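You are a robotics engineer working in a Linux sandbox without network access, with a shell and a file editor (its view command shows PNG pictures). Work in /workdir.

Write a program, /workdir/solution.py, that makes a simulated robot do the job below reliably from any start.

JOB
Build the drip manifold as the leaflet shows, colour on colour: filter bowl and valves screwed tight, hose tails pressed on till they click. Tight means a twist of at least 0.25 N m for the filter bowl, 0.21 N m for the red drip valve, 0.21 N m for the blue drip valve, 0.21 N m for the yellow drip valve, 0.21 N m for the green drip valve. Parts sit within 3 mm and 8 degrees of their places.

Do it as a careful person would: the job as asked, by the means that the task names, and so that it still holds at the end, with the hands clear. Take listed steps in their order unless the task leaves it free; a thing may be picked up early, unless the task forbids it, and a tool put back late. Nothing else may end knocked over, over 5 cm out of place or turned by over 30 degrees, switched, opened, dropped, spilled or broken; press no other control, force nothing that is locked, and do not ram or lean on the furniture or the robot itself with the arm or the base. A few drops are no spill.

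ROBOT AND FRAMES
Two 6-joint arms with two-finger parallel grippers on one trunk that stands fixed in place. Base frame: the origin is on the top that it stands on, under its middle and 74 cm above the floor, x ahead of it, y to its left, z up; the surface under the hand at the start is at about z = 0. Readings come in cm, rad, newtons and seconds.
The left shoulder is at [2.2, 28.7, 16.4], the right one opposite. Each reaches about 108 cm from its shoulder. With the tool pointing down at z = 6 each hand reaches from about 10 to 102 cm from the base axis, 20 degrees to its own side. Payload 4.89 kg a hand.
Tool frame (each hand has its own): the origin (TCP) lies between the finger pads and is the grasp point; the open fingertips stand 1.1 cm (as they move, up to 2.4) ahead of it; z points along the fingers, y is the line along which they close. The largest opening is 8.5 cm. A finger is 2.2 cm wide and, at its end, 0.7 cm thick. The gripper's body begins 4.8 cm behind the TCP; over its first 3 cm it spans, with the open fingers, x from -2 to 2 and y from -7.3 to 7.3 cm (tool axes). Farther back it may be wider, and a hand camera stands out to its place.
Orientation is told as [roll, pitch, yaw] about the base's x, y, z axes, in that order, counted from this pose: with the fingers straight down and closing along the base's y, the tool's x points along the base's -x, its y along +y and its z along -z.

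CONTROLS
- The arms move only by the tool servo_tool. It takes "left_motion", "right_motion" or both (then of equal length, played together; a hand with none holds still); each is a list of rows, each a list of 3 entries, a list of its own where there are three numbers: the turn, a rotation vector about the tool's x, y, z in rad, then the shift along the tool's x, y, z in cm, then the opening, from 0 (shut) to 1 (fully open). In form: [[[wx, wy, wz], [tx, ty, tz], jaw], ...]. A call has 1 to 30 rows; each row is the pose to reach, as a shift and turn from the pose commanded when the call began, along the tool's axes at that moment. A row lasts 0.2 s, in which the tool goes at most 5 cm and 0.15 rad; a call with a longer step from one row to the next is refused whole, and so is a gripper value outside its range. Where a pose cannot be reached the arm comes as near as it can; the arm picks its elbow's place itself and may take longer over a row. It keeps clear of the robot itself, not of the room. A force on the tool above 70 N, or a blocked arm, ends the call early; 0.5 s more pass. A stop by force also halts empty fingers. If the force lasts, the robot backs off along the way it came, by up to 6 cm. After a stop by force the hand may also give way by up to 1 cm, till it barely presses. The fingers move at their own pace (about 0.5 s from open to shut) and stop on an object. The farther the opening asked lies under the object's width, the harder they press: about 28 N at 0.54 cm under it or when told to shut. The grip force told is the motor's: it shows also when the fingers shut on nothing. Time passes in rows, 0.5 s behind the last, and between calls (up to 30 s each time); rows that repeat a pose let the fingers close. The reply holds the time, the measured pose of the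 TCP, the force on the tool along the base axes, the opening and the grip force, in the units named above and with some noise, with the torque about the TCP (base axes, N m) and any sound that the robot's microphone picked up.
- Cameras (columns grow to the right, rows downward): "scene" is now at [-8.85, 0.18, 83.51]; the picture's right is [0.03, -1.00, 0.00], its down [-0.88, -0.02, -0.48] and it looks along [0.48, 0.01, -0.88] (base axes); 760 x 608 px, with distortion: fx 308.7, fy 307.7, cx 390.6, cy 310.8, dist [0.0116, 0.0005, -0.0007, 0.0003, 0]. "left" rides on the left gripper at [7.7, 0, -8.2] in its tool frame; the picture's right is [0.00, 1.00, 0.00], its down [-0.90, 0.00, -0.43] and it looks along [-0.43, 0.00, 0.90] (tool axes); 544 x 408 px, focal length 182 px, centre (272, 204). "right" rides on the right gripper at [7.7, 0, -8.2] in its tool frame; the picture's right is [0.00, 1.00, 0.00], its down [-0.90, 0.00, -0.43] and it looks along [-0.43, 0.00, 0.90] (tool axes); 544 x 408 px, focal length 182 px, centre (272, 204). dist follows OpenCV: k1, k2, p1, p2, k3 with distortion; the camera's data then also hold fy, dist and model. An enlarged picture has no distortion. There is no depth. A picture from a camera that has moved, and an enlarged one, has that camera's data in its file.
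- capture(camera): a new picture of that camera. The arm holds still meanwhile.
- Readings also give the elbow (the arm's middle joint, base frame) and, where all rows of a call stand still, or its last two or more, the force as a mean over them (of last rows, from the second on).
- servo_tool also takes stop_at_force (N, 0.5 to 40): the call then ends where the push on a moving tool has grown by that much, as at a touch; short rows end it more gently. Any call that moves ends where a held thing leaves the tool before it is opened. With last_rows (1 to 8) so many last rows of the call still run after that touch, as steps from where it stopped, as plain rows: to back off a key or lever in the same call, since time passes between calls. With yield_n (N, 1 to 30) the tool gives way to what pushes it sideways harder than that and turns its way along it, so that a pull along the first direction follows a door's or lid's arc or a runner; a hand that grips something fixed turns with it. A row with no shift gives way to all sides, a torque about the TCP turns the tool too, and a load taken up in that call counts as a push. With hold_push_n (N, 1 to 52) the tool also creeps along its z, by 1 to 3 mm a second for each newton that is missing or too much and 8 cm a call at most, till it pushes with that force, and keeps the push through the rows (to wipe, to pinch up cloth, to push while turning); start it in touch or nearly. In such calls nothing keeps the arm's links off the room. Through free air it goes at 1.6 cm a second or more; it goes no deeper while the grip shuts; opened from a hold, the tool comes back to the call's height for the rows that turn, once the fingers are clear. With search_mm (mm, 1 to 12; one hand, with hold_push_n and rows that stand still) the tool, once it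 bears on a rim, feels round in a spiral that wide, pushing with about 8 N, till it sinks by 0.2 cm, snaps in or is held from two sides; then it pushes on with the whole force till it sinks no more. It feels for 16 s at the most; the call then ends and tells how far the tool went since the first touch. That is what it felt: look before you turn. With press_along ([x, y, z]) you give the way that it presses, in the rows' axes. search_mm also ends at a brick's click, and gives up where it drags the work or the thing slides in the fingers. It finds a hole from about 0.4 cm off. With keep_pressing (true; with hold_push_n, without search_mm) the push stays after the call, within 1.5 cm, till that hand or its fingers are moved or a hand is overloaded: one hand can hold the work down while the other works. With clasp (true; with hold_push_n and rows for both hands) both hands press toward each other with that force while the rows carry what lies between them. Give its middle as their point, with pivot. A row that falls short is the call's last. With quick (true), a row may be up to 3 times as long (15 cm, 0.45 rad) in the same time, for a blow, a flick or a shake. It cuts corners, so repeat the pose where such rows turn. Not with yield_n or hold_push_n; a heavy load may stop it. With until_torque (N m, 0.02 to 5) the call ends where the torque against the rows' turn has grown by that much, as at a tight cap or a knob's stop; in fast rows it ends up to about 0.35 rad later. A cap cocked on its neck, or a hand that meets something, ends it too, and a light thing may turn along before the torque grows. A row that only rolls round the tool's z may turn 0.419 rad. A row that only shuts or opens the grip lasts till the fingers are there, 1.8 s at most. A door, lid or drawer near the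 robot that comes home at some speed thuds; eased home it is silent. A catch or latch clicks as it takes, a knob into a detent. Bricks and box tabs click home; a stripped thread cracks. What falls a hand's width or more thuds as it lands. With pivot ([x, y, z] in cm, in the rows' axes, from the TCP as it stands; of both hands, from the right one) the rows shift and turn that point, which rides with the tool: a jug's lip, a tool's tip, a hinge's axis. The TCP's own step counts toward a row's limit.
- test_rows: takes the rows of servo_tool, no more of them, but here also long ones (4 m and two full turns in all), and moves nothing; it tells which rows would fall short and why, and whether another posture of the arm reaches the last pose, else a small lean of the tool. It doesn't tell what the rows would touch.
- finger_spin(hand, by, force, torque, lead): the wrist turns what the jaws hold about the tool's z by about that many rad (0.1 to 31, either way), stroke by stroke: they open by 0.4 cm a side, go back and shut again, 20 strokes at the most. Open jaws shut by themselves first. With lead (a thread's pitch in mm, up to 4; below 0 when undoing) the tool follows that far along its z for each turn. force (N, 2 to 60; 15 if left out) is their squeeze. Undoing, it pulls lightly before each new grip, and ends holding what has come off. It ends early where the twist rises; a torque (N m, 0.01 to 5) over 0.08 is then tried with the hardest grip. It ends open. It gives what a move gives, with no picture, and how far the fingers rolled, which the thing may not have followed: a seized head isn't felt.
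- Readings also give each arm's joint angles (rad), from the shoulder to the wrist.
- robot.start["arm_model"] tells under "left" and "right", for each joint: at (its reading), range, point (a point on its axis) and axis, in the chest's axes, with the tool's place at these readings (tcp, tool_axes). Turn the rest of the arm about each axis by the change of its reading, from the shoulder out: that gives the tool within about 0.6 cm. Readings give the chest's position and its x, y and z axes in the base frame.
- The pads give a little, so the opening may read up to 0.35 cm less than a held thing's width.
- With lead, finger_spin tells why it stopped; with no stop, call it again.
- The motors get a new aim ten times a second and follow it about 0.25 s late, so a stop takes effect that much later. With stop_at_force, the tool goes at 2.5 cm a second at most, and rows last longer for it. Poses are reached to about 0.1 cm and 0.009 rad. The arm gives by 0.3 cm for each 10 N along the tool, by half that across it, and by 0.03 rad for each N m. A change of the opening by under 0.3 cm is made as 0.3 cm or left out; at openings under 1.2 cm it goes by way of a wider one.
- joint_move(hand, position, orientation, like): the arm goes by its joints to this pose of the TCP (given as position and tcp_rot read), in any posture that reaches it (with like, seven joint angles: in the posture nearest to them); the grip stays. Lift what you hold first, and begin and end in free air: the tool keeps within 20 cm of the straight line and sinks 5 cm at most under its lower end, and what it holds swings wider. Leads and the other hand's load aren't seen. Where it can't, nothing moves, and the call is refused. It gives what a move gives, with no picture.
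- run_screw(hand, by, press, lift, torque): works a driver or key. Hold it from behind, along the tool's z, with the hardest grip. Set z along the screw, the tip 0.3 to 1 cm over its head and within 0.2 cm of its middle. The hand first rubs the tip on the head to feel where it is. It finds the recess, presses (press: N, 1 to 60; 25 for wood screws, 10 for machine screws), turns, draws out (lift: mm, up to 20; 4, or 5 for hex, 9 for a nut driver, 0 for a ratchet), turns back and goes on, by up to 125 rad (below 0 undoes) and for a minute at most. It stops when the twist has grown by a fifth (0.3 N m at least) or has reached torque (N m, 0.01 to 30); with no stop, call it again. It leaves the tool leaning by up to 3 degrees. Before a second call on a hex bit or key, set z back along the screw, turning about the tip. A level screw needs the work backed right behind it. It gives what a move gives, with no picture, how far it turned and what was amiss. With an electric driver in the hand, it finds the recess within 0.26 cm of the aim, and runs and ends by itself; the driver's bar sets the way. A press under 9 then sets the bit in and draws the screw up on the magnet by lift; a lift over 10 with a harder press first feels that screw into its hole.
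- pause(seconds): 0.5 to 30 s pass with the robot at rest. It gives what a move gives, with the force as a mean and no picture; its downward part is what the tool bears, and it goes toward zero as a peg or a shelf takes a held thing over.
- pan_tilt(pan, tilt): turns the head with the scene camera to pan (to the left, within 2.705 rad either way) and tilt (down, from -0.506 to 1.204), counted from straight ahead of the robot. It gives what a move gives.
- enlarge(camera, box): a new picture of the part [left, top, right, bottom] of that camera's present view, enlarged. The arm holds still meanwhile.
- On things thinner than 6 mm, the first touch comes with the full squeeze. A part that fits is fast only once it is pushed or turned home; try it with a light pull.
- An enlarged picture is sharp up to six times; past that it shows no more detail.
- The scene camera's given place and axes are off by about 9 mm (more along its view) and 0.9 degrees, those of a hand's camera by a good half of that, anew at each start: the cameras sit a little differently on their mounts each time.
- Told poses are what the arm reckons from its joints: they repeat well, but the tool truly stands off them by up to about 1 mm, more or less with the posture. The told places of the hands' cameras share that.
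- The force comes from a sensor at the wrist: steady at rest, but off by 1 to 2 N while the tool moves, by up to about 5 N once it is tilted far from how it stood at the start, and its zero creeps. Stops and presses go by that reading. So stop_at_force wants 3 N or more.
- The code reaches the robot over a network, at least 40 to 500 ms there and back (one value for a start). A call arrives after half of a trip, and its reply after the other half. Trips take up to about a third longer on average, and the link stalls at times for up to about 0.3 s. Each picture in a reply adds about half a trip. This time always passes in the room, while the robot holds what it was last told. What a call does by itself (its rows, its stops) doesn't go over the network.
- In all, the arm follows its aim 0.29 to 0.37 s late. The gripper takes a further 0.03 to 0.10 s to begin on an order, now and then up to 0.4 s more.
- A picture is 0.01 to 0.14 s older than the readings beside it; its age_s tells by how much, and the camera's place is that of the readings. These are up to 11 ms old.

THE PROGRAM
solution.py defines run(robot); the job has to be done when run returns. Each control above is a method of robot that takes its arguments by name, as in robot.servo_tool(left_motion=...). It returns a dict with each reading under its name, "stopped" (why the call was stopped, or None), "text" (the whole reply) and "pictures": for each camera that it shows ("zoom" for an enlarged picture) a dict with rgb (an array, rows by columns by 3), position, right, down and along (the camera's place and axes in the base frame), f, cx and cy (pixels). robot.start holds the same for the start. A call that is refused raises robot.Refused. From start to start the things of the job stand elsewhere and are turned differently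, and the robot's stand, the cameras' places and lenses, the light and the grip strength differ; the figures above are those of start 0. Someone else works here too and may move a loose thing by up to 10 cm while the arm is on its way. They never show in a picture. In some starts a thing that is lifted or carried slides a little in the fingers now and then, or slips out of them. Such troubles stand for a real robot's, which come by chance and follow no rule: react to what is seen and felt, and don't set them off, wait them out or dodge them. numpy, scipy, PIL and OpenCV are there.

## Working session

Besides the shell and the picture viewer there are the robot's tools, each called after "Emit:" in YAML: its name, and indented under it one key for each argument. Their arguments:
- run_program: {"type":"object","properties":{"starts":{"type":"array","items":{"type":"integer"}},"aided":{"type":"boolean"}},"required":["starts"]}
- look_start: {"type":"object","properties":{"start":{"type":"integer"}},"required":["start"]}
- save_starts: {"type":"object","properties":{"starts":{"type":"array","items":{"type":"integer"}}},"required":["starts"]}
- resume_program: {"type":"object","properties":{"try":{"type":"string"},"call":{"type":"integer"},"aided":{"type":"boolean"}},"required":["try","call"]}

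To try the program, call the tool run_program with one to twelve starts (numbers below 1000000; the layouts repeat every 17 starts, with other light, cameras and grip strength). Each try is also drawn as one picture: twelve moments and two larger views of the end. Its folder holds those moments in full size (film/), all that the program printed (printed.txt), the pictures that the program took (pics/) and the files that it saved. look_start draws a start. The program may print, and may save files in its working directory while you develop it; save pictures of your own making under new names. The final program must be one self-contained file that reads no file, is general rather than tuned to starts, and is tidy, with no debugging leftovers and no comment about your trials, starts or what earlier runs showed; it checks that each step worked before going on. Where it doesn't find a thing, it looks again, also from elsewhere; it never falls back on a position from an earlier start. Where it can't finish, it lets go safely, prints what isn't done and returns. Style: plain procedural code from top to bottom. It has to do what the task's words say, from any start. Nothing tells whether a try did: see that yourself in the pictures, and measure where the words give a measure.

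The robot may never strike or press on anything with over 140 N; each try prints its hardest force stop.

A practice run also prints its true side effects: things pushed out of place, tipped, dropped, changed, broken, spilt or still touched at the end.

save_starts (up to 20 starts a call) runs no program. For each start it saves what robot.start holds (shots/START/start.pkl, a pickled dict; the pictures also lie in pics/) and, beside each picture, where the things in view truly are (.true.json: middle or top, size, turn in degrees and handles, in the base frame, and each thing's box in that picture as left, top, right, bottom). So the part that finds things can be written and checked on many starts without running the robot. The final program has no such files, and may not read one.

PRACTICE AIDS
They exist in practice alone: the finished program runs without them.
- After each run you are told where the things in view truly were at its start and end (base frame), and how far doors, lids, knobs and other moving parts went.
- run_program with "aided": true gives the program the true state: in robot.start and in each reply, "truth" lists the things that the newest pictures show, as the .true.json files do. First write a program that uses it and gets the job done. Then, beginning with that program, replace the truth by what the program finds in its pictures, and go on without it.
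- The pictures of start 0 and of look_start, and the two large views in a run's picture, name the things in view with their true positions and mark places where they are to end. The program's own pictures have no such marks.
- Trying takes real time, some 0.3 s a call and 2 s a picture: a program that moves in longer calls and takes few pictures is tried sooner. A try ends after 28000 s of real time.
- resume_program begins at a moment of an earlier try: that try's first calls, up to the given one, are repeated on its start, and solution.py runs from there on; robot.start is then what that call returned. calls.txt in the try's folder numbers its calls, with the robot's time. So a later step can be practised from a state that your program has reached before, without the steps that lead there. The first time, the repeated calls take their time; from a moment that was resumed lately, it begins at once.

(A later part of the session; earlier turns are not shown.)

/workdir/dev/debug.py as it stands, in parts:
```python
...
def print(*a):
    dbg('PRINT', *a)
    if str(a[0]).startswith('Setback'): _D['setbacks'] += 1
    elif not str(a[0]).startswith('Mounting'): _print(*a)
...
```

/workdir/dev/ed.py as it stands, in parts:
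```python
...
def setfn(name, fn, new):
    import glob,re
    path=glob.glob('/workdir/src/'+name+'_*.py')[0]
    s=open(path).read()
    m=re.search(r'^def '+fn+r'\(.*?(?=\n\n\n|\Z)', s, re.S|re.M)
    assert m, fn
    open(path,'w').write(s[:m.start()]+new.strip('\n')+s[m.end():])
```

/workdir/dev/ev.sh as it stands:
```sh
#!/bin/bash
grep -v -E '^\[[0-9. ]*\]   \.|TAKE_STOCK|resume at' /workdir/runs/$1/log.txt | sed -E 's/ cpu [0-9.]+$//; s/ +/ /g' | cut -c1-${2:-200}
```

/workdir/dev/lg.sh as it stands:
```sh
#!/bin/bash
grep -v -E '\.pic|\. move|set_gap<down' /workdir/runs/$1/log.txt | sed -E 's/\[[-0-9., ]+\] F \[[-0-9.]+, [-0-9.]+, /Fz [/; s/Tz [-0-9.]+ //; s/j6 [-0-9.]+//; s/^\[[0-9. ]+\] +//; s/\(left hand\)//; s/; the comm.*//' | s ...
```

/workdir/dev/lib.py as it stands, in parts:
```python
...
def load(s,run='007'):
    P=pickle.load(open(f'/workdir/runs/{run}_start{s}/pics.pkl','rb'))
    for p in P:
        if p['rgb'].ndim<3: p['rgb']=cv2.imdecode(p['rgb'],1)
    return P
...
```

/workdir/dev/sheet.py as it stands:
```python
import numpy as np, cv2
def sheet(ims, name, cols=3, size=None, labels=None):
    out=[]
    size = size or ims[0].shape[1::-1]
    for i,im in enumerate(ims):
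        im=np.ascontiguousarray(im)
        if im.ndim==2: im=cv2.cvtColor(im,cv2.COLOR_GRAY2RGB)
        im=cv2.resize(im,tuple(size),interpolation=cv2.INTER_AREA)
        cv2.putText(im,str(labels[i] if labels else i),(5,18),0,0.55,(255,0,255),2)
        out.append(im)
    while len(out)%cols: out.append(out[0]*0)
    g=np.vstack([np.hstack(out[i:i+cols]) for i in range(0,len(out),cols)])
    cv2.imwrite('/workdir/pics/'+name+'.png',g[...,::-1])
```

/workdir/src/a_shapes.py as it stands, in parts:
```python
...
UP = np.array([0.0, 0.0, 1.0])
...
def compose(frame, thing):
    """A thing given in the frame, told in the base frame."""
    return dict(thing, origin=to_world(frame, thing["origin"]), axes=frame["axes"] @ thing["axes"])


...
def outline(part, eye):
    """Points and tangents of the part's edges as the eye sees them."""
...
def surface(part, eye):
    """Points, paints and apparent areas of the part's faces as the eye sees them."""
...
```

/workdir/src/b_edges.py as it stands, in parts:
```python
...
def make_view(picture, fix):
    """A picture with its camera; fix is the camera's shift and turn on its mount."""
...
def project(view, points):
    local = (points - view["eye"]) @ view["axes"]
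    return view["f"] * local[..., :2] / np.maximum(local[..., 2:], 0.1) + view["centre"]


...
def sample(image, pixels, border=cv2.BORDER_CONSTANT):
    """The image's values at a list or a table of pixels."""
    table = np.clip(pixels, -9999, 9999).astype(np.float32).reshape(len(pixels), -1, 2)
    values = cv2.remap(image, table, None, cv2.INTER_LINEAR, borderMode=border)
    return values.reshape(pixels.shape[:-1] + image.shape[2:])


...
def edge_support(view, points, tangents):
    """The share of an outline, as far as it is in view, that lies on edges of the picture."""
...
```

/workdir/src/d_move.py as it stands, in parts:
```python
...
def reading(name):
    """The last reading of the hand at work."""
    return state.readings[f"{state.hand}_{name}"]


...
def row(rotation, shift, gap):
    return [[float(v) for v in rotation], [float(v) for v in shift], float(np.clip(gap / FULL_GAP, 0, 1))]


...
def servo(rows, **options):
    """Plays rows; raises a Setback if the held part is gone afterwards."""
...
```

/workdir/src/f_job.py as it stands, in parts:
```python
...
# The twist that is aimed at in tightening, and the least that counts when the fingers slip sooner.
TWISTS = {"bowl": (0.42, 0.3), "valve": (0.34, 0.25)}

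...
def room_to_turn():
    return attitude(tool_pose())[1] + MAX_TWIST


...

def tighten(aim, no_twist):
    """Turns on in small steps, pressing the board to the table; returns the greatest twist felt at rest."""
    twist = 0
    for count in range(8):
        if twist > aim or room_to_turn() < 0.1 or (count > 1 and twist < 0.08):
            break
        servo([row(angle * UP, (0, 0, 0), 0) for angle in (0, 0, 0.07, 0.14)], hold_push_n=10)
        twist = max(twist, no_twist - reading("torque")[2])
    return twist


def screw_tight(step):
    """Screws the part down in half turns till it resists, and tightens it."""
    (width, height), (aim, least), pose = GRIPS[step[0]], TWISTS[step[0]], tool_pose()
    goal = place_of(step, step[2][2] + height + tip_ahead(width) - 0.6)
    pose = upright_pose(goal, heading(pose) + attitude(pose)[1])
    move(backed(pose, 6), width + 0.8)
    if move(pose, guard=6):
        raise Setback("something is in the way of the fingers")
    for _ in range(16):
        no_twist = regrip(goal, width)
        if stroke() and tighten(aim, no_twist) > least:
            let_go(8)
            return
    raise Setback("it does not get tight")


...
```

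Emit:
run_program:
  starts: [51,52,53,56,59,63,66,58]
  aided: true

```text
start 51: the program ran to its end; ended at 1333 s after 936 calls; force stops 0; side effects: none; picture: runs/018_start51/film.png
truly, at the start (base frame, cm): manifold board middle [32.3, 2.0, 4.0], turned -90.0 degrees; filter seal middle [44.8, 23.5, 1.9], turned -90.0 degrees; filter screen middle [42.7, 37.3, 3.7], turned 103.0 degrees; valve washer middle [36.8, 31.0, 1.9], turned -90.0 degrees; valve washer middle [36.8, 23.5, 1.9], turned -90.0 degrees; valve washer middle [29.8, 31.0, 1.9], turned -90.0 degrees; valve washer middle [29.8, 23.5, 1.9], turned -90.0 degrees; filter bowl middle [33.6, 38.4, 4.3], turned -16.0 degrees; red drip valve middle [52.7, -47.5, 1.4], turned 114.0 degrees; red hose tail middle [40.7, -20.1, 3.4], turned 106.0 degrees; blue drip valve middle [45.6, 14.2, 2.9], turned 167.0 degrees; blue hose tail middle [38.8, -46.7, 1.5], turned -9.0 degrees; yellow drip valve middle [35.7, -33.9, 3.8], turned -76.0 degrees; yellow hose tail middle [35.1, -25.7, 3.4], turned 65.0 degrees; green drip valve middle [46.0, -24.0, 3.8], turned 160.0 degrees; green hose tail middle [52.8, -31.7, 1.4], turned -99.0 degrees
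truly, at the end (base frame, cm): manifold board middle [48.7, 14.5, 4.0], turned -106.0 degrees; filter seal middle [54.9, 19.8, 6.4], turned -89.0 degrees; filter screen middle [54.8, 19.7, 9.0], turned 168.0 degrees; valve washer middle [38.3, 41.5, 1.9], turned -84.0 degrees; valve washer middle [39.0, 34.3, 1.9], turned -84.0 degrees; valve washer middle [31.3, 40.8, 1.9], turned -84.0 degrees; valve washer middle [32.2, 33.6, 1.9], turned -84.0 degrees; filter bowl middle [54.9, 19.7, 10.0], turned 20.0 degrees; red drip valve middle [52.7, -47.5, 1.4], turned 114.0 degrees; red hose tail middle [40.7, -20.1, 3.4], turned 106.0 degrees; blue drip valve middle [58.5, 12.3, 2.9], turned -116.0 degrees; blue hose tail middle [38.8, -46.7, 1.5], turned -9.0 degrees; yellow drip valve middle [35.7, -33.9, 3.8], turned -76.0 degrees; yellow hose tail middle [35.1, -25.7, 3.4], turned 65.0 degrees; green drip valve middle [46.0, -24.0, 3.8], turned 160.0 degrees; green hose tail middle [52.8, -31.7, 1.4], turned -99.0 degrees
Not done: black bowl, orange washer, orange washer, orange washer, orange washer, green valve, yellow valve, blue valve, red valve, green tail, yellow tail, blue tail, red tail.
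real 1835 cpu 23 pics 79 setbacks 8 mounted 2

start 52: the program ran to its end; ended at 1667 s after 957 calls; force stops 0; side effects: none; picture: runs/018_start52/film.png
truly, at the start (base frame, cm): manifold board middle [32.3, 12.0, 4.0], turned -90.0 degrees; filter seal middle [44.8, 33.5, 1.9], turned -90.0 degrees; filter screen middle [41.7, 52.3, 3.7], turned 167.0 degrees; valve washer middle [36.8, 41.0, 1.9], turned -90.0 degrees; valve washer middle [36.8, 33.5, 1.9], turned -90.0 degrees; valve washer middle [29.8, 41.0, 1.9], turned -90.0 degrees; valve washer middle [29.8, 33.5, 1.9], turned -90.0 degrees; filter bowl middle [50.7, 57.0, 3.8], turned 8.0 degrees; red drip valve middle [52.1, -37.2, 1.5], turned -165.0 degrees; red hose tail middle [32.4, -12.4, 3.4], turned -123.0 degrees; blue drip valve middle [46.3, 3.2, 2.9], turned 171.0 degrees; blue hose tail middle [44.1, -23.8, 3.4], turned 156.0 degrees; yellow drip valve middle [41.6, -36.4, 1.4], turned 16.0 degrees; yellow hose tail middle [40.2, -6.0, 3.4], turned 177.0 degrees; green drip valve middle [57.0, -22.9, 1.4], turned 135.0 degrees; green hose tail middle [32.7, -22.1, 3.4], turned -77.0 degrees
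truly, at the end (base frame, cm): manifold board middle [38.2, 19.8, 4.0], turned -105.0 degrees; filter seal middle [44.4, 25.0, 6.4], turned -103.0 degrees; filter screen middle [44.4, 24.9, 9.0], turned -142.0 degrees; valve washer middle [37.0, 47.6, 1.9], turned -90.0 degrees; valve washer middle [36.9, 40.2, 1.9], turned -90.0 degrees; filter bowl middle [44.4, 25.0, 10.0], turned 54.0 degrees; red drip valve middle [52.1, -37.2, 1.5], turned -165.0 degrees; red hose tail middle [32.4, -12.4, 3.4], turned -123.0 degrees; blue drip valve middle [46.3, 3.2, 2.9], turned 171.0 degrees; blue hose tail middle [44.1, -23.8, 3.4], turned 156.0 degrees; yellow drip valve middle [41.6, -36.4, 1.4], turned 16.0 degrees; yellow hose tail middle [40.2, -6.0, 3.4], turned 177.0 degrees; green drip valve middle [57.0, -22.9, 1.4], turned 135.0 degrees; green hose tail middle [32.7, -22.1, 3.4], turned -77.0 degrees; brown shorts middle [31.1, -48.2, 3.2], its own corners (two of the hem, then the upper outer ends) [[26.8, -44.3, 0.1], [28.8, -55.0, 0.1], [31.6, -56.1, 2.3], [22.5, -45.0, 0.1]], the middle of its top edge [32.4, -56.2, 5.1], 21% lying open; filter parts board middle [33.5, 48.8, 1.1], turned -90.0 degrees
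Not done: black bowl, orange washer, orange washer, orange washer, orange washer, green valve, yellow valve, blue valve, red valve, green tail, yellow tail, blue tail, red tail.
real 2168 cpu 25 pics 75 setbacks 8 mounted 2

start 53: the program ran to its end; ended at 1309 s after 912 calls; force stops 0; side effects: none; picture: runs/018_start53/film.png
truly, at the start (base frame, cm): manifold board middle [32.3, 2.0, 4.0], turned -90.0 degrees; filter seal middle [44.8, 23.5, 1.9], turned -90.0 degrees; filter screen middle [49.0, 34.0, 3.7], turned 70.0 degrees; valve washer middle [36.8, 31.0, 1.9], turned -90.0 degrees; valve washer middle [36.8, 23.5, 1.9], turned -90.0 degrees; valve washer middle [29.8, 31.0, 1.9], turned -90.0 degrees; valve washer middle [29.8, 23.5, 1.9], turned -90.0 degrees; filter bowl middle [40.6, 47.1, 4.0], turned 179.0 degrees; red drip valve middle [44.2, -29.9, 3.8], turned 11.0 degrees; red hose tail middle [27.9, -24.9, 3.4], turned 21.0 degrees; blue drip valve middle [47.6, 3.2, 2.9], turned -105.0 degrees; blue hose tail middle [30.5, -40.2, 3.4], turned -62.0 degrees; yellow drip valve middle [48.0, -37.4, 3.8], turned 40.0 degrees; yellow hose tail middle [42.9, -24.6, 3.4], turned 151.0 degrees; green drip valve middle [39.3, -41.3, 3.8], turned -30.0 degrees; green hose tail middle [41.8, -34.9, 3.4], turned -87.0 degrees
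truly, at the end (base frame, cm): manifold board middle [34.2, 4.0, 4.0], turned -156.0 degrees; filter seal middle [42.2, 2.6, 6.4], turned -154.0 degrees; filter screen middle [42.1, 2.6, 9.0], turned 108.0 degrees; valve washer middle [36.8, 32.2, 1.9], turned -89.0 degrees; valve washer middle [36.9, 24.8, 1.9], turned -89.0 degrees; valve washer middle [29.8, 32.1, 1.9], turned -89.0 degrees; valve washer middle [29.9, 24.7, 1.9], turned -89.0 degrees; filter bowl middle [42.1, 2.5, 10.0], turned 136.0 degrees; red drip valve middle [44.1, -30.4, 3.8], turned 12.0 degrees; red hose tail middle [27.8, -25.6, 3.4], turned 22.0 degrees; blue drip valve middle [48.8, 0.1, 2.9], turned -99.0 degrees; blue hose tail middle [30.6, -40.9, 3.4], turned -62.0 degrees; yellow drip valve middle [48.1, -37.9, 3.8], turned 41.0 degrees; yellow hose tail middle [42.8, -25.1, 3.4], turned 151.0 degrees; green drip valve middle [39.4, -41.9, 3.8], turned -29.0 degrees; green hose tail middle [41.8, -35.5, 3.4], turned -86.0 degrees
Not done: black bowl, orange washer, orange washer, orange washer, orange washer, green valve, yellow valve, blue valve, red valve, green tail, yellow tail, blue tail, red tail.
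real 1718 cpu 22 pics 79 setbacks 8 mounted 2

start 56: the program ran to its end; ended at 1276 s after 817 calls; force stops 0; side effects: none; picture: runs/018_start56/film.png
truly, at the start (base frame, cm): manifold board middle [39.2, 12.8, 4.0], turned -83.0 degrees; filter seal middle [44.8, 33.5, 1.9], turned -90.0 degrees; filter screen middle [37.2, 47.2, 3.7], turned 79.0 degrees; valve washer middle [36.8, 41.0, 1.9], turned -90.0 degrees; valve washer middle [36.8, 33.5, 1.9], turned -90.0 degrees; valve washer middle [29.8, 41.0, 1.9], turned -90.0 degrees; valve washer middle [29.8, 33.5, 1.9], turned -90.0 degrees; filter bowl middle [37.9, 54.8, 4.3], turned -132.0 degrees; red drip valve middle [31.3, -22.9, 3.8], turned 74.0 degrees; red hose tail middle [34.0, -11.8, 3.4], turned -100.0 degrees; blue drip valve middle [44.7, -7.8, 3.8], turned -90.0 degrees; blue hose tail middle [44.1, -18.8, 3.4], turned -90.0 degrees; yellow drip valve middle [41.4, -34.9, 1.4], turned 6.0 degrees; yellow hose tail middle [37.1, -6.8, 3.4], turned -63.0 degrees; green drip valve middle [54.7, -17.8, 1.7], turned 107.0 degrees; green hose tail middle [33.0, -36.5, 1.6], turned -179.0 degrees
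truly, at the end (base frame, cm): manifold board middle [40.6, 20.2, 4.0], turned -101.0 degrees; filter seal middle [46.4, 25.8, 6.4], turned 26.0 degrees; filter screen middle [46.3, 25.8, 9.0], turned 119.0 degrees; valve washer middle [36.5, 47.5, 1.9], turned -88.0 degrees; valve washer middle [36.7, 40.1, 1.9], turned -88.0 degrees; valve washer middle [29.5, 47.3, 1.9], turned -88.0 degrees; valve washer middle [29.8, 39.9, 1.9], turned -88.0 degrees; filter bowl middle [46.4, 25.8, 10.0], turned -117.0 degrees; red drip valve middle [31.3, -22.9, 3.8], turned 74.0 degrees; red hose tail middle [34.0, -11.8, 3.4], turned -100.0 degrees; blue drip valve middle [44.7, -7.8, 3.8], turned -90.0 degrees; blue hose tail middle [44.1, -18.8, 3.4], turned -90.0 degrees; yellow drip valve middle [41.4, -34.9, 1.4], turned 6.0 degrees; yellow hose tail middle [37.1, -6.8, 3.4], turned -63.0 degrees; green drip valve middle [54.7, -17.8, 1.7], turned 107.0 degrees; green hose tail middle [33.0, -36.5, 1.6], turned -179.0 degrees
Not done: black bowl, orange washer, orange washer, orange washer, orange washer, green valve, yellow valve, blue valve, red valve, green tail, yellow tail, blue tail, red tail.
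real 1621 cpu 24 pics 82 setbacks 8 mounted 2

start 59: the program ran to its end; ended at 1406 s after 857 calls; force stops 0; side effects: none; picture: runs/018_start59/film.png
truly, at the start (base frame, cm): manifold board middle [32.3, 12.0, 4.0], turned -90.0 degrees; filter seal middle [44.8, 33.5, 1.9], turned -90.0 degrees; filter screen middle [49.1, 40.4, 3.7], turned 151.0 degrees; valve washer middle [36.8, 41.0, 1.9], turned -90.0 degrees; valve washer middle [36.8, 33.5, 1.9], turned -90.0 degrees; valve washer middle [29.8, 41.0, 1.9], turned -90.0 degrees; valve washer middle [29.8, 33.5, 1.9], turned -90.0 degrees; red drip valve middle [41.9, -22.6, 3.8], turned -173.0 degrees; red hose tail middle [28.6, -12.9, 3.4], turned -59.0 degrees; blue drip valve middle [47.9, -6.8, 3.8], turned 39.0 degrees; blue hose tail middle [55.1, -22.9, 1.5], turned 84.0 degrees; yellow drip valve middle [50.5, -37.7, 1.4], turned -36.0 degrees; yellow hose tail middle [39.1, -5.5, 3.4], turned 34.0 degrees; green drip valve middle [42.2, -17.2, 3.8], turned -122.0 degrees; green hose tail middle [35.8, -37.0, 1.4], turned 18.0 degrees; manifold leaflet middle [61.9, 11.5, 13.3], turned -91.0 degrees
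truly, at the end (base frame, cm): manifold board middle [46.7, 25.6, 4.0], turned -86.0 degrees; filter seal middle [51.0, 32.6, 6.4], turned -87.0 degrees; filter screen middle [50.9, 32.5, 9.0], turned -128.0 degrees; valve washer middle [36.9, 50.9, 1.9], turned -87.0 degrees; valve washer middle [37.3, 43.6, 1.9], turned -87.0 degrees; valve washer middle [29.9, 50.6, 1.9], turned -87.0 degrees; valve washer middle [30.4, 43.3, 1.9], turned -87.0 degrees; filter bowl middle [50.9, 32.5, 10.0], turned -150.0 degrees; red drip valve middle [41.9, -22.6, 3.8], turned -173.0 degrees; red hose tail middle [28.6, -12.9, 3.4], turned -59.0 degrees; blue drip valve middle [47.9, -6.8, 3.8], turned 39.0 degrees; blue hose tail middle [55.1, -22.9, 1.5], turned 84.0 degrees; yellow drip valve middle [50.5, -37.7, 1.4], turned -36.0 degrees; yellow hose tail middle [39.1, -5.5, 3.4], turned 34.0 degrees; green drip valve middle [42.2, -17.2, 3.8], turned -122.0 degrees; green hose tail middle [35.8, -37.0, 1.4], turned 18.0 degrees
Not done: black bowl, orange washer, orange washer, orange washer, orange washer, green valve, yellow valve, blue valve, red valve, green tail, yellow tail, blue tail, red tail.
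real 1862 cpu 32 pics 85 setbacks 8 mounted 2

start 63: the program ran to its end; ended at 1469 s after 975 calls; force stops 0; side effects: none; picture: runs/018_start63/film.png
truly, at the start (base frame, cm): manifold board middle [32.4, 3.0, 4.0], turned -89.0 degrees; filter seal middle [44.8, 23.5, 1.9], turned -90.0 degrees; filter screen middle [51.3, 43.0, 2.8], turned 41.0 degrees; valve washer middle [36.8, 31.0, 1.9], turned -90.0 degrees; valve washer middle [36.8, 23.5, 1.9], turned -90.0 degrees; valve washer middle [29.8, 31.0, 1.9], turned -90.0 degrees; valve washer middle [29.8, 23.5, 1.9], turned -90.0 degrees; filter bowl middle [51.7, 35.4, 3.9], turned -72.0 degrees; red drip valve middle [32.9, -29.2, 3.8], turned 145.0 degrees; red hose tail middle [30.2, -17.8, 3.4], turned 108.0 degrees; blue drip valve middle [43.6, -8.5, 1.4], turned 157.0 degrees; blue hose tail middle [32.4, -41.5, 3.4], turned -45.0 degrees; yellow drip valve middle [44.7, -47.5, 1.4], turned 24.0 degrees; yellow hose tail middle [41.1, -19.6, 3.4], turned 170.0 degrees; green drip valve middle [37.8, -39.4, 3.8], turned -17.0 degrees; green hose tail middle [39.5, -28.3, 3.4], turned -149.0 degrees
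truly, at the end (base frame, cm): manifold board middle [29.4, 7.5, 4.2], turned -91.0 degrees; filter seal middle [34.0, 14.0, 6.8], turned -94.0 degrees; filter screen middle [34.1, 13.9, 9.4], turned 77.0 degrees; valve washer middle [37.2, 33.5, 1.9], turned -93.0 degrees; valve washer middle [36.7, 26.1, 1.9], turned -93.0 degrees; valve washer middle [30.2, 33.9, 1.9], turned -93.0 degrees; valve washer middle [29.8, 26.5, 1.9], turned -94.0 degrees; filter bowl middle [34.1, 13.9, 10.4], turned -6.0 degrees; red drip valve middle [32.9, -29.2, 3.8], turned 145.0 degrees; red hose tail middle [30.2, -17.8, 3.4], turned 108.0 degrees; blue drip valve middle [43.6, -8.5, 1.4], turned 157.0 degrees; blue hose tail middle [32.4, -41.5, 3.4], turned -45.0 degrees; yellow drip valve middle [44.7, -47.5, 1.4], turned 24.0 degrees; yellow hose tail middle [41.1, -19.6, 3.4], turned 170.0 degrees; green drip valve middle [37.8, -39.4, 3.8], turned -17.0 degrees; green hose tail middle [39.5, -28.3, 3.4], turned -149.0 degrees
Not done: black bowl, orange washer, orange washer, orange washer, orange washer, green valve, yellow valve, blue valve, red valve, green tail, yellow tail, blue tail, red tail.
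real 1987 cpu 31 pics 73 setbacks 8 mounted 2

start 66: the program ran to its end; ended at 1425 s after 938 calls; force stops 0; side effects: none; picture: runs/018_start66/film.png
truly, at the start (base frame, cm): manifold board middle [32.3, 12.0, 4.0], turned -90.0 degrees; filter seal middle [44.8, 33.5, 1.9], turned -90.0 degrees; filter screen middle [54.0, 54.7, 1.4], turned -89.0 degrees; valve washer middle [36.8, 41.0, 1.9], turned -90.0 degrees; valve washer middle [36.8, 33.5, 1.9], turned -90.0 degrees; valve washer middle [29.8, 41.0, 1.9], turned -90.0 degrees; valve washer middle [29.8, 33.5, 1.9], turned -90.0 degrees; filter bowl middle [39.4, 48.0, 4.3], turned -91.0 degrees; red drip valve middle [47.0, -22.6, 3.8], turned 16.0 degrees; red hose tail middle [41.8, -11.2, 3.4], turned -19.0 degrees; blue drip valve middle [44.8, 17.6, 2.9], turned -38.0 degrees; blue hose tail middle [54.2, -32.5, 1.5], turned -120.0 degrees; yellow drip valve middle [42.2, -28.9, 3.8], turned -12.0 degrees; yellow hose tail middle [37.5, -5.7, 3.4], turned -3.0 degrees; green drip valve middle [47.3, -12.8, 3.8], turned 78.0 degrees; green hose tail middle [30.6, -31.8, 3.4], turned -136.0 degrees
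truly, at the end (base frame, cm): manifold board middle [35.3, 15.6, 4.0], turned -97.0 degrees; filter seal middle [40.6, 21.5, 6.4], turned -103.0 degrees; filter screen middle [40.7, 21.5, 9.0], turned -14.0 degrees; valve washer middle [35.3, 47.0, 1.9], turned -86.0 degrees; valve washer middle [35.7, 39.7, 1.9], turned -86.0 degrees; valve washer middle [28.3, 46.5, 1.9], turned -86.0 degrees; valve washer middle [28.8, 39.1, 1.9], turned -86.0 degrees; filter bowl middle [40.7, 21.5, 10.0], turned -59.0 degrees; red drip valve middle [47.0, -22.6, 3.8], turned 16.0 degrees; red hose tail middle [41.8, -11.2, 3.4], turned -19.0 degrees; blue drip valve middle [48.5, 17.6, 2.9], turned -68.0 degrees; blue hose tail middle [54.2, -32.5, 1.5], turned -120.0 degrees; yellow drip valve middle [42.2, -28.9, 3.8], turned -12.0 degrees; yellow hose tail middle [37.5, -5.7, 3.4], turned -3.0 degrees; green drip valve middle [47.3, -12.8, 3.8], turned 78.0 degrees; green hose tail middle [30.6, -31.8, 3.4], turned -136.0 degrees
Not done: black bowl, orange washer, orange washer, orange washer, orange washer, green valve, yellow valve, blue valve, red valve, green tail, yellow tail, blue tail, red tail.
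real 1872 cpu 25 pics 79 setbacks 8 mounted 2

start 58: the program ran to its end; ended at 1734 s after 980 calls; force stops 0; side effects: none; picture: runs/018_start58/film.png
truly, at the start (base frame, cm): manifold board middle [32.3, 2.0, 4.0], turned -90.0 degrees; filter seal middle [44.8, 23.5, 1.9], turned -90.0 degrees; filter screen middle [48.8, 33.3, 3.7], turned 30.0 degrees; valve washer middle [36.8, 31.0, 1.9], turned -90.0 degrees; valve washer middle [36.8, 23.5, 1.9], turned -90.0 degrees; valve washer middle [29.8, 31.0, 1.9], turned -90.0 degrees; valve washer middle [29.8, 23.5, 1.9], turned -90.0 degrees; filter bowl middle [38.0, 41.0, 4.3], turned -55.0 degrees; red drip valve middle [54.2, -24.3, 1.4], turned 81.0 degrees; red hose tail middle [38.3, -24.2, 3.4], turned 39.0 degrees; blue drip valve middle [47.8, -6.0, 2.9], turned -148.0 degrees; blue hose tail middle [55.4, -37.8, 1.3], turned 96.0 degrees; yellow drip valve middle [30.9, -36.8, 3.8], turned 10.0 degrees; yellow hose tail middle [29.2, -16.7, 3.4], turned -2.0 degrees; green drip valve middle [38.8, -36.6, 3.8], turned 65.0 degrees; green hose tail middle [37.6, -31.2, 3.4], turned 44.0 degrees
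truly, at the end (base frame, cm): manifold board middle [43.8, 6.8, 4.0], turned -131.0 degrees; filter seal middle [51.7, 8.7, 6.4], turned -45.0 degrees; filter screen middle [51.6, 8.7, 9.0], turned 85.0 degrees; valve washer middle [37.9, 35.1, 1.9], turned -89.0 degrees; valve washer middle [38.0, 27.7, 1.9], turned -89.0 degrees; valve washer middle [30.9, 35.0, 1.9], turned -89.0 degrees; valve washer middle [31.1, 27.6, 1.9], turned -89.0 degrees; filter bowl middle [51.6, 8.7, 10.0], turned -46.0 degrees; red drip valve middle [54.2, -24.3, 1.4], turned 81.0 degrees; red hose tail middle [38.3, -24.2, 3.4], turned 39.0 degrees; blue drip valve middle [47.8, -6.0, 2.9], turned -148.0 degrees; blue hose tail middle [55.4, -37.8, 1.3], turned 96.0 degrees; yellow drip valve middle [30.9, -36.8, 3.8], turned 10.0 degrees; yellow hose tail middle [29.2, -16.7, 3.4], turned -2.0 degrees; green drip valve middle [38.8, -36.6, 3.8], turned 65.0 degrees; green hose tail middle [37.6, -31.2, 3.4], turned 44.0 degrees
Not done: black bowl, orange washer, orange washer, orange washer, orange washer, green valve, yellow valve, blue valve, red valve, green tail, yellow tail, blue tail, red tail.
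real 2177 cpu 24 pics 84 setbacks 8 mounted 2
```

```bash
cd /workdir; cat > dev/sc.sh <<'E'
#!/bin/bash
sed -E 's/ (l|r) \[[^]]*, ([-0-9.]+)\] \[[^]]*\] F (\[[^]]*\])/ z \2 F \3/; s/; the comm.*//; s/\((left|right) hand\)//; s/<screw_tight//; s/: the torque grew.*//; s/ cpu.*//' | cut -c1-150
E
chmod +x dev/sc.sh; grep -E 'stroke|tighten|TIGHTEN|Setback' runs/018_start51/log.txt | dev/sc.sh | sed -n '4,40p'; for s in 52 53 56 58 59 63 66; do grep TIGHTEN runs/018_start$s/log.txt | head -10 | awk '{printf "%s ", $4}'; echo; done
```

```text
[227 305.4]   . stroke z 11.89 F [3.2, 10.0, 4.7] Tz 0.07 g 5.2 36.3 j6 -1.03
[231 316.0]   . stroke z 11.93 F [3.5, 6.6, 2.1] Tz 0.07 g 5.2 36.4 j6 -1.033
[235 325.8]   . stroke z 11.93 F [0.1, -6.0, 3.1] Tz 0.05 g 5.2 36.1 j6 -1.035
[239 335.2]   . stroke z 11.77 F [-1.0, -0.3, 0.4] Tz 0.1 g 5.2 36.6 j6 -1.038 stopped in row 8 
[240 336.6]   . tighten z 11.77 F [-5.8, 2.4, 13.0] Tz 0.48 g 5.2 37.1 j6 -1.159
[241 338.1]   . tighten z 11.72 F [-7.6, -1.9, 8.6] Tz 0.71 g 5.2 36.7 j6 -1.292
[241 338.1] TIGHTEN 0.00 zero 0.01
[245 345.0]   . stroke z 11.73 F [0.5, 0.4, 0.7] Tz -0.33 g 5.12 36.1 j6 1.763 stopped in row 2 
[246 346.5]   . tighten z 11.73 F [-2.8, 1.2, 6.4] Tz 0.59 g 5.08 34.6 j6 1.674
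[247 347.9]   . tighten z 11.71 F [-4.9, 1.1, 12.2] Tz 1.15 g 5.08 34.7 j6 1.555
[247 347.9] TIGHTEN 0.00 zero 0.03
[251 353.2]   . stroke z 11.71 F [0.7, 0.6, 0.4] Tz -0.95 g 5.08 35.3 j6 1.478 stopped in row 2 
[252 354.7]   . tighten z 11.64 F [0.3, -0.7, 5.4] Tz 1.15 g 5.08 35.5 j6 1.412
[253 356.1]   . tighten z 11.61 F [-7.3, -3.6, 14.4] Tz 1.3 g 5.15 36.8 j6 1.276
[253 356.1] TIGHTEN 0.00 zero 0.01
[257 361.8]   . stroke z 11.71 F [1.0, -2.9, 0.0] Tz -0.71 g 5.2 36.7 j6 1.203 stopped in row 2 
[258 363.3]   . tighten z 11.65 F [-2.9, 3.9, 8.5] Tz 0.84 g 5.2 36.8 j6 1.112
[259 364.7]   . tighten z 11.57 F [-4.6, 4.8, 8.6] Tz 0.31 g 5.12 33.8 j6 0.956
[259 364.7] TIGHTEN 0.00 zero 0.01
[263 370.4]   . stroke z 11.72 F [0.6, -1.3, 0.1] Tz -0.57 g 5.05 36.0 j6 0.913 stopped in row 2 
[264 371.9]   . tighten z 11.68 F [-2.7, 0.5, 6.9] Tz 1.27 g 5.12 36.0 j6 0.84
[265 373.3]   . tighten z 11.59 F [-4.1, 6.1, 8.1] Tz 0.92 g 5.15 36.5 j6 0.686
[265 373.3] TIGHTEN 0.00 zero 0.0
[269 379.5]   . stroke z 11.76 F [-4.0, -3.7, 0.4] Tz -0.36 g 4.88 26.3 j6 0.641 stopped in row 2 
[270 381.0]   . tighten z 11.77 F [-8.0, 4.5, 9.6] Tz 0.32 g 4.72 28.8 j6 0.531
[271 383.1]   . tighten z 11.74 F [-5.4, 12.5, 7.5] Tz -0.08 g 4.33 33.0 j6 0.372
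[272 385.1]   . tighten z 11.72 F [-5.8, 7.9, 7.8] Tz 0.21 g 3.73 35.8 j6 0.236
[273 386.7]   . tighten z 11.38 F [-0.5, 0.4, -0.6] Tz 0.01 g 0.0 28.3 j6 0.14 stopped in row 4 : the held thing left the tool
[274 388.2]   . tighten z 11.17 F [-2.9, 8.2, 8.7] Tz 0.14 g 0.0 28.4 j6 0.0
[275 389.6]   . tighten z 11.12 F [-7.3, 7.7, 9.5] Tz 0.11 g 0.0 28.4 j6 -0.14
[276 391.1]   . tighten z 10.98 F [-5.4, 9.4, 6.4] Tz 0.13 g 0.0 28.3 j6 -0.281
[277 392.6]   . tighten z 10.97 F [-4.2, 11.7, 8.1] Tz 0.36 g 0.0 28.5 j6 -0.415
[277 392.6] TIGHTEN 0.08 zero 0.0
[280 398.8] PRINT Setback: the fingers missed it
[300 426.1]   . stroke z 12.05 F [0.2, 0.9, 0.4] Tz -1.04 g 5.08 33.9 j6 2.487 stopped in row 2 
[301 427.5]   . tighten z 12.01 F [-2.0, -3.4, 7.2] Tz 1.17 g 5.12 34.5 j6 2.423
[302 429.0]   . tighten z 11.92 F [-2.1, -2.0, 6.8] Tz 1.03 g 5.15 37.0 j6 2.278
0.00 0.00 0.00 0.00 0.00 0.00 0.00 0.00 0.00 0.00 
0.00 0.00 0.00 0.00 0.00 0.00 0.00 0.00 0.00 0.00 
0.00 0.00 0.00 0.00 0.00 0.00 0.09 0.00 0.00 0.00 
0.00 0.00 0.00 0.00 0.00 0.00 0.00 0.00 0.00 0.00 
0.00 0.00 0.00 0.00 0.00 0.00 0.13 0.00 0.00 0.00 
0.00 0.00 0.00 0.00 0.00 0.00 0.00 0.00 0.00 0.00 
0.03 0.00 0.00 0.00 0.00 0.00 0.00 0.00 0.00 0.00 
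```

```bash
cd /workdir && cat > dev/p3.py <<'E'
import sys; sys.path.insert(0,'dev'); from ed import *
setfn('f','tighten','''
def tighten(aim, no_twist):
    """Turns on in small steps, pressing the board to the table; returns the greatest twist felt at rest."""
    twist = 0
    for count in range(10):
        if twist > aim or room_to_turn() < -0.05 or (count > 2 and twist < 0.1):
            break
        servo([row(angle * UP, (0, 0, 0), 0) for angle in (0, 0.04, 0.08)], hold_push_n=10)
        twist = max(twist, reading("torque")[2] - no_twist)
    return twist
''')
sub('f','''    for _ in range(16):
        no_twist''','''    for _ in range(11):
        no_twist''')
sub('f','''TWISTS = {"bowl": (0.42, 0.3), "valve": (0.34, 0.25)}''','''TWISTS = {"bowl": (0.48, 0.36), "valve": (0.38, 0.29)}''')
E
python3 dev/p3.py
for s in 51 52 53 56 58 59 63 66; do echo "== $s"; dev/ev.sh 018_start$s 170 | sed '/TIGHTEN/,$d' | grep -E 'Setback|Mounting|SET_DOWN|CHECK_GRIP' | sed -E 's/mid \[[^]]*\]//; s/inhand.*//; s/PRINT Mounting the//' | tr '\n' ' '; echo; done
```

```text
== 51
[64 87.6]  white screen. [87 123.4] CHECK_GRIP white screen  tilt 0.1 like 0.42 ERR [-0.08 -0.04 -0.03] ttilt 0  [96 135.3]  orange seal. [136 183.8] PRINT Setback: something is in the way of the fingers [161 213.1] CHECK_GRIP orange seal  tilt 1.8 like 0.79 ERR [-0.19 -0.04 -0.05] ttilt 2  [181 237.4]  black bowl. [202 262.7] CHECK_GRIP black bowl  tilt 0.7 like 0.88 ERR [-0.13 -0.15 0.15] ttilt 0  
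== 52
[64 107.6]  white screen. [87 153.2] CHECK_GRIP white screen  tilt 0.5 like 0.21 ERR [ 0.06 0.06 -0.01] ttilt 0  [100 177.2]  orange seal. [140 238.7] PRINT Setback: something is in the way of the fingers [165 275.5] CHECK_GRIP orange seal  tilt 1.0 like 0.76 ERR [ 0.01 0.14 -0.08] ttilt 1  [175 286.9]  black bowl. [199 325.4] CHECK_GRIP black bowl  tilt 0.7 like 0.89 ERR [ 0.04 -0.01 0.07] ttilt 0  [207 337.1] CHECK_GRIP black bowl  tilt 0.6 like 0.88 ERR [-0.04 0.01 0.17] ttilt 1  [215 349.5] CHECK_GRIP black bowl  tilt 0.1 like 0.85 ERR [ 0.12 -0.01 0.15] ttilt 1  
== 53
[64 90.3]  white screen. [87 126.9] CHECK_GRIP white screen  tilt 0.4 like 0.68 ERR [ 0.06 -0. -0.11] ttilt 0  [96 138.6]  orange seal. [140 194.9] PRINT Setback: the fingers missed it [165 226.1] CHECK_GRIP orange seal  tilt 2.7 like 0.79 ERR [-0.03 0.05 -0.11] ttilt 2  [221 301.6]  black bowl. [244 330.8] CHECK_GRIP black bowl  tilt 1.1 like 0.94 ERR [-0.02 -0.17 0.12] ttilt 1  
== 56
[64 95.5]  white screen. [87 135.1] CHECK_GRIP white screen  tilt 0.2 like 0.38 ERR [ 0.08 0.06 -0.08] ttilt 0  [96 147.9]  orange seal. [134 203.1] PRINT Setback: something is in the way of the fingers [162 243.2] CHECK_GRIP orange seal  tilt 2.9 like 0.79 ERR [ 0.09 0.11 -0.07] ttilt 3  [194 288.6]  black bowl. [215 317.8] CHECK_GRIP black bowl  tilt 0.4 like 0.86 ERR [ 0.1 -0.1 0.15] ttilt 0  
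== 58
[64 110.8]  white screen. [89 157.8] CHECK_GRIP white screen  tilt 0.3 like 0.20 ERR [ 0.06 0.03 -0.01] ttilt 0  [98 172.9]  orange seal. [179 303.2] PRINT Setback: it slipped out of the fingers [215 357.4] CHECK_GRIP orange seal  tilt 6.6 like 0.79 ERR [ 0.09 0.05 -0.12] ttilt 7  [262 436.9]  black bowl. [283 470.5] CHECK_GRIP black bowl  tilt 0.6 like 0.91 ERR [ 0.07 -0.08 0.11] ttilt 0  
== 59
[64 101.3]  white screen. [90 153.2] CHECK_GRIP white screen  tilt 0.2 like 0.65 ERR [ 0.04 -0.08 -0.08] ttilt 0  [99 167.1]  orange seal. [137 221.6] PRINT Setback: something is in the way of the fingers [162 255.8] CHECK_GRIP orange seal  tilt 1.2 like 0.73 ERR [-0.02 0.03 -0.17] ttilt 0  [172 266.2]  black bowl. [193 298.1] CHECK_GRIP black bowl  tilt 0.6 like 0.89 ERR [-0.01 -0.19 0.1 ] ttilt 1  [204 328.8] CHECK_GRIP black bowl  tilt 0.5 like 0.87 ERR [-0.01 -0.17 0.17] ttilt 0  [212 340.2] CHECK_GRIP black bowl  tilt 0.3 like 0.80 ERR [ 0.07 -0.14 0.08] ttilt 1  
== 63
[64 94.3]  white screen. [87 142.5] CHECK_GRIP white screen  tilt 0.2 like 0.61 ERR [-0.04 0.11 -0.03] ttilt 0  [96 155.0]  orange seal. [142 213.9] PRINT Setback: something is in the way of the fingers [166 244.2] CHECK_GRIP orange seal  tilt 6.6 like 0.79 ERR [-0.14 0.09 -0.09] ttilt 7  [225 329.4]  black bowl. [248 359.5] CHECK_GRIP black bowl  tilt 0.8 like 0.90 ERR [-0.03 -0.01 0.15] ttilt 0  
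== 66
[64 93.0]  white screen. [86 129.8] CHECK_GRIP white screen  tilt 89.4 like 0.90 ERR [-0.07 -0.01 0. ] ttilt 90  [87 129.8] PLAN_SET_DOWN at [61.85 42.44 2.67] lean [0. 0. 0.] part tilt 1.57 [112 168.8] CHECK_GRIP white screen  tilt 89.2 like 0.75 ERR [-0.07 0.16 0.1 ] ttilt 90  [113 168.8] PLAN_SET_DOWN at [59.76 42.8 4.35] lean [-0.68 0.68 0. ] part tilt 0.17 [140 212.2] CHECK_GRIP white screen  tilt 0.5 like 0.20 ERR [-0. 0.04 -0.06] ttilt 180  [149 224.6]  orange seal. [187 274.9] PRINT Setback: something is in the way of the fingers [212 307.0] CHECK_GRIP orange seal  tilt 0.9 like 0.78 ERR [-0.01 -0.01 -0.07] ttilt 1  [223 317.2]  black bowl. [247 348.8] CHECK_GRIP black bowl  tilt 0.3 like 0.92 ERR [ 0.02 -0.06 0.09] ttilt 0  
```

```bash
cd /workdir && sed -n '/^\[125 /,/^\[181 /p' runs/018_start51/log.txt | grep -v -E 'settle|\.test|view_from|TAKE_STOCK|check_board|CHECK_BOARD' | dev/sc.sh | sed -E 's/: the force on.*//; s/Tz [-0-9.]+ //; s/j6 [-0-9.]+//' | cut -c1-130; echo; sed -n '/^\[199 /,/^\[222 /p' runs/018_start52/log.txt | grep -E 'lower_onto' | grep -v settle | cut -c1-200
```

```text
[129 174.9] LOCATE orange seal mid [43.19 23.93  1.23] tilt 0.0 like 0.59 ERR [ 0.59 -0.07 -0.67] ttilt 16
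[130 174.9] PLAN_GRASP slant 0 w 0.8 cost 0.0 at [42.57 21.62  3.24] lean [0. 0. 0.] twist -0.06
[131 177.6]   . travel<reach_round<pick z 12.25 F [0.0, 1.0, 0.0] g 2.05 0.0 
[132 178.6]   . reach_round<pick<fetch z 12.25 F [-0.2, 0.8, 0.4] g 2.05 0.0 
[133 178.6]   .pic 32 look_at<reach_round<pick
[134 179.6]   . move<reach_round<pick z 10.29 F [0.2, 0.4, 0.6] g 2.05 0.1 
[135 182.9]   . move<reach_round<pick z 4.52 F [0.8, 0.4, 1.8] g 2.05 0.0  stopped in row 2 
[136 183.8]   . move<reach_round<pick z 4.52 F [0.5, 0.9, 1.1] g 2.05 0.1 
[136 183.8] PRINT Setback: something is in the way of the fingers
[137 185.3]   . back_off z 4.52 F [0.6, 0.8, 1.0] g 2.05 0.1 
[138 186.4]   . set_gap<let_go<back_off z 4.51 F [0.6, 0.3, 0.4] g 2.92 0.1 
[139 187.9]   . move<let_go<back_off z 10.87 F [0.5, 0.3, -0.2] g 2.92 0.0 
[145 193.9] LOCATE orange seal mid [42.53 24.02  1.85] tilt 14.3 like 0.94 ERR [-0.07  0.02 -0.05] ttilt 16
[146 193.9] PLAN_GRASP slant 0 w 0.8 cost -4.7 at [44.53 22.87  4.44] lean [0. 0. 0.] twist 1.21
[147 197.5]   . travel<reach_round<pick z 13.46 F [0.1, 0.7, 0.6] g 2.0 0.0 
[148 198.5]   . reach_round<pick<fetch z 13.47 F [0.1, 0.9, 0.6] g 2.0 0.1 
[149 198.5]   .pic 35 look_at<reach_round<pick
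[150 199.5]   . move<reach_round<pick z 11.44 F [0.3, 0.4, 0.4] g 2.0 0.0 
[151 202.6]   . move<reach_round<pick z 5.45 F [0.8, 0.7, 0.6] g 2.0 0.0 
[153 205.7]   . move<reach_round<pick z 4.51 F [-0.2, 0.8, 1.0] g 2.0 0.0  stopped in row 6 
[154 206.6]   . move<reach_round<pick z 4.52 F [0.2, 0.6, 0.7] g 2.0 0.1 
[155 207.8]   . set_gap<pick<fetch z 4.53 F [0.4, 0.2, 0.2] g 0.88 36.8 
[156 209.3]   . move<pick<fetch z 7.53 F [0.2, -0.2, -0.1] g 0.88 36.8 
[156 209.3] PICK inhand [-0.01  2.35  2.86] [ 0.05  0.24 -0.97]
[158 212.1]   . travel<put_on z 16.79 F [0.2, 0.9, 0.7] g 0.88 36.7 
[161 213.1]   .pic 37 look_at<check_grip<put_on
[161 213.1] CHECK_GRIP orange seal mid [36.81  8.56 14.75] tilt 1.8 like 0.79 ERR [-0.19 -0.04 -0.05] ttilt 2 inhand [0.01 2.33 2.
[162 214.2]   . move<put_on z 15.31 F [0.3, 0.3, 1.2] g 0.88 37.1 
[163 215.3]   . move<lower_onto<put_on z 14.38 F [0.5, 0.3, 1.2] g 0.88 37.2 
[165 217.4]   . set_gap<let_go<put_on z 14.36 F [0.5, 0.5, 1.1] g 1.8 0.1 
[166 218.5]   . move<let_go<put_on z 18.23 F [0.0, 0.4, 0.2] g 1.8 0.1 
[169 219.5]   .pic 39 look_at<height_on_place
[170 224.1]   . move<seat_ring<height_on_place z 15.4 F [0.4, 0.6, 0.4] g 7.6 0.1 
[171 227.6]   . move<seat_ring<height_on_place z 8.26 F [-0.2, 0.3, 0.2] g 7.6 0.0 
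[172 228.7]   . set_gap<seat_ring<height_on_place z 8.25 F [0.1, 0.9, 0.6] g 5.67 0.2 
[173 229.7]   . set_gap<seat_ring<height_on_place z 8.25 F [-0.1, 0.1, 0.6] g 6.6 0.1 
[174 230.8]   . move<seat_ring<height_on_place z 10.92 F [0.0, 0.1, -0.4] g 6.6 0.0 
[175 231.9]   . set_gap<seat_ring<height_on_place z 10.93 F [-0.3, 0.3, -0.4] g 4.8 0.1 
[176 233.8]   . move<seat_ring<height_on_place z 10.06 F [0.5, 0.4, 1.1] g 4.8 0.4  stopped in row 7 
[177 234.8]   . set_gap<let_go<seat_ring z 10.06 F [0.4, -0.5, 0.5] g 5.72 0.2 
[178 236.3]   . move<let_go<seat_ring z 18.08 F [0.3, 0.1, -0.1] g 5.72 0.1 
[181 237.4]   .pic 41 look_at<height_on_place

[201 330.9]   . move<lower_onto<put_on l [36.97, 18.75, 13.86] [-0.005, 0.014, 1.579] F [-0.6, 0.3, 1.5] Tz -0.02 g 5.21 28.8 j6 1.862 stopped in row 2 (left hand): the force on the tool changed by as
[209 342.6]   . move<lower_onto<put_on l [37.05, 18.79, 13.83] [0.002, 0.023, 1.059] F [-0.3, 0.3, 1.3] Tz 0.0 g 5.21 28.9 j6 1.333 stopped in row 2 (left hand): the force on the tool changed by as mu
[217 354.6]   . move<lower_onto<put_on l [36.88, 18.81, 13.77] [-0.004, 0.026, 2.109] F [-1.3, 0.9, 4.5] Tz -0.01 g 5.21 28.5 j6 2.388
[222 361.0]   . move<lower_onto<put_on l [36.96, 18.8, 13.62] [0.0, 0.035, 2.101] F [0.0, -0.4, 1.7] Tz 0.0 g 5.21 28.5 j6 2.375 stopped in row 3 (left hand): the force on the tool changed by as much 
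```

```bash
cd /workdir && for s in 51 52 53 56 58 59 63 66; do echo "== $s"; sed '/TIGHTEN/,$d' runs/018_start$s/log.txt | sed -n '/CHECK_GRIP orange seal/,$p' | grep -E 'LOOK_AT|HEIGHT_ON|move<seat_ring.*stopped' | sed -E "s/\('filter screen', [^)]*\),? ?//; s/mid \[[^]]*\] tilt 0.0 like -1.00//; s/ cpu.*//; s/\[[0-9 .]*\] +//; s/. move<seat_ring<height_on_place l \[[^]]*, ([0-9.]+)\].* g ([0-9.]+) .*/stop z\1 g\2/; s/LOOK_AT//; s/'filter //g; s/HEIGHT_ON_PLACE//" | tr '\n' ' '; echo; done
```

```text
== 51
stop z10.06 g4.8  [(seal', [36.9, 8.7, 6.4], 0), ]  orange seal  ERR [-0.13 -0.07 -0.21] ttilt 0 z 6.02 exp 6.2 best 0.80  [(seal', [36.9, 8.8, 6.4], 0), (bowl', [36.9, 8.7, 10.6], 0)]  black bowl  ERR [-0.17  0.03  0.16] ttilt 0 z 7.36 exp 7.2 best 0.90 
== 52
 orange seal  ERR [-0.5   0.07 -1.74] ttilt 27 z 5.59 exp 6.2 best 0.54  [(seal', [36.6, 18.7, 6.4], 0), (bowl', [36.7, 18.6, 10.6], 0)]  black bowl  ERR [0.07 0.11 0.15] ttilt 0 z 7.35 exp 7.2 best 0.85 
== 53
stop z10.13 g4.8  [(seal', [37.2, 8.4, 7.4], 24), ]  [(seal', [37.2, 8.4, 7.4], 24), ] stop z10.25 g4.84  [(seal', [37.2, 8.5, 7.4], 22), ] stop z10.15 g4.76  [(seal', [36.9, 8.7, 6.4], 0), ]  orange seal  ERR [ 0.05 -0.12 -0.17] ttilt 0 z 6.06 exp 6.2 best 0.74  [(seal', [36.9, 8.8, 6.4], 0), (bowl', [36.9, 8.8, 10.6], 0)]  black bowl  ERR [ 0.04 -0.05  0.13] ttilt 0 z 7.33 exp 7.2 best 0.91 
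== 56
 [(seal', [42.4, 19.9, 7.4], 25)] stop z10.12 g4.8  [(seal', [42.8, 19.8, 7.3], 20), ]  [(seal', [43.0, 19.9, 6.4], 0), ]  orange seal  ERR [0.05 0.05 0.24] ttilt 0 z 6.47 exp 6.2 best 0.82  [(seal', [43.1, 20.0, 6.4], 0), (bowl', [43.0, 20.0, 10.6], 0)]  black bowl  ERR [0.12 0.02 0.12] ttilt 0 z 7.32 exp 7.2 best 0.87 
== 58
 [(seal', [36.5, 9.0, 7.4], 26)] stop z10.24 g4.79  [(seal', [36.5, 8.9, 7.4], 25), ]  [(seal', [36.5, 8.9, 7.4], 25), ]  [(seal', [37.0, 8.6, 6.4], 0), ]  orange seal  ERR [-0.09  0.04  0.22] ttilt 0 z 6.45 exp 6.2 best 0.71  [(seal', [37.0, 8.6, 6.4], 0), (bowl', [36.9, 8.7, 10.6], 0)]  black bowl  ERR [ 0.01 -0.02  0.18] ttilt 0 z 7.38 exp 7.2 best 0.90 
== 59
 orange seal  ERR [-0.54 -0.03 -1.24] ttilt 25 z 6.08 exp 6.2 best 0.40  [(seal', [36.8, 18.7, 6.4], 0), (bowl', [36.8, 18.7, 10.6], 0)]  black bowl  ERR [ 0.03 -0.17  0.15] ttilt 0 z 7.35 exp 7.2 best 0.90 
== 63
 [(seal', [37.5, 9.6, 7.4], 26)] stop z10.13 g4.72  [(seal', [37.2, 9.5, 7.4], 23), ]  [(seal', [37.2, 9.5, 7.4], 23), ] stop z9.66 g4.75  [(seal', [36.9, 9.7, 7.1], 14), ]  [(seal', [36.8, 9.7, 6.4], 0), ]  orange seal  ERR [-0.    0.08 -0.22] ttilt 0 z 6.01 exp 6.2 best 0.81  [(seal', [36.8, 9.8, 6.4], 0), (bowl', [36.9, 9.8, 10.6], 0)]  black bowl  ERR [-0.12  0.13  0.16] ttilt 0 z 7.36 exp 7.2 best 0.86 
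== 66
 orange seal  ERR [-0.56  0.01 -1.16] ttilt 25 z 6.17 exp 6.2 best 0.48  [(seal', [36.9, 18.5, 6.4], 0), (bowl', [36.9, 18.6, 10.6], 0)]  black bowl  ERR [ 0.04 -0.    0.16] ttilt 0 z 7.36 exp 7.2 best 0.89 
```

```bash
cd /workdir && cat > dev/t26.py <<'E'
from lib import *
ims=[];lab=[]
for s in (52,59,66):
    P=load(s,'018')
    for i,p in enumerate(P):
        n=len(p['board']['mounted']) if p['board'] else -1
        if ('check_grip<put_on' in p['tag'] and n==0) or ('look_at<height_on' in p['tag'] and n==1): ims.append(p['rgb']); lab.append(f'{s} {i}')
        if 'check_grip<put_on' in p['tag'] and n==0:
            v=make_view(p,p['fix']); part=compose(p['tool'],P[i+1]['held'] or p['held']); pts,paints,areas=surface(part,v['eye'])
            print(s,edge_support(v,*outline(part,v['eye'])),np.percentile(sample(v['rgb'],project(v,pts[paints=='white'])),[20,50,80],axis=0).round().tolist())
sheet(ims,'a',3,(400,300),lab)
E
python3 dev/t26.py
```

```text
52 0.741652393629093 [[68.0, 67.0, 66.0], [108.0, 105.0, 100.0], [137.0, 138.0, 138.0]]
59 0.730791742696658 [[86.0, 83.0, 80.0], [128.0, 125.0, 123.0], [171.0, 166.0, 168.0]]
66 0.7572499810708274 [[65.0, 64.0, 63.0], [118.0, 112.0, 106.0], [138.0, 133.0, 131.0]]
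```

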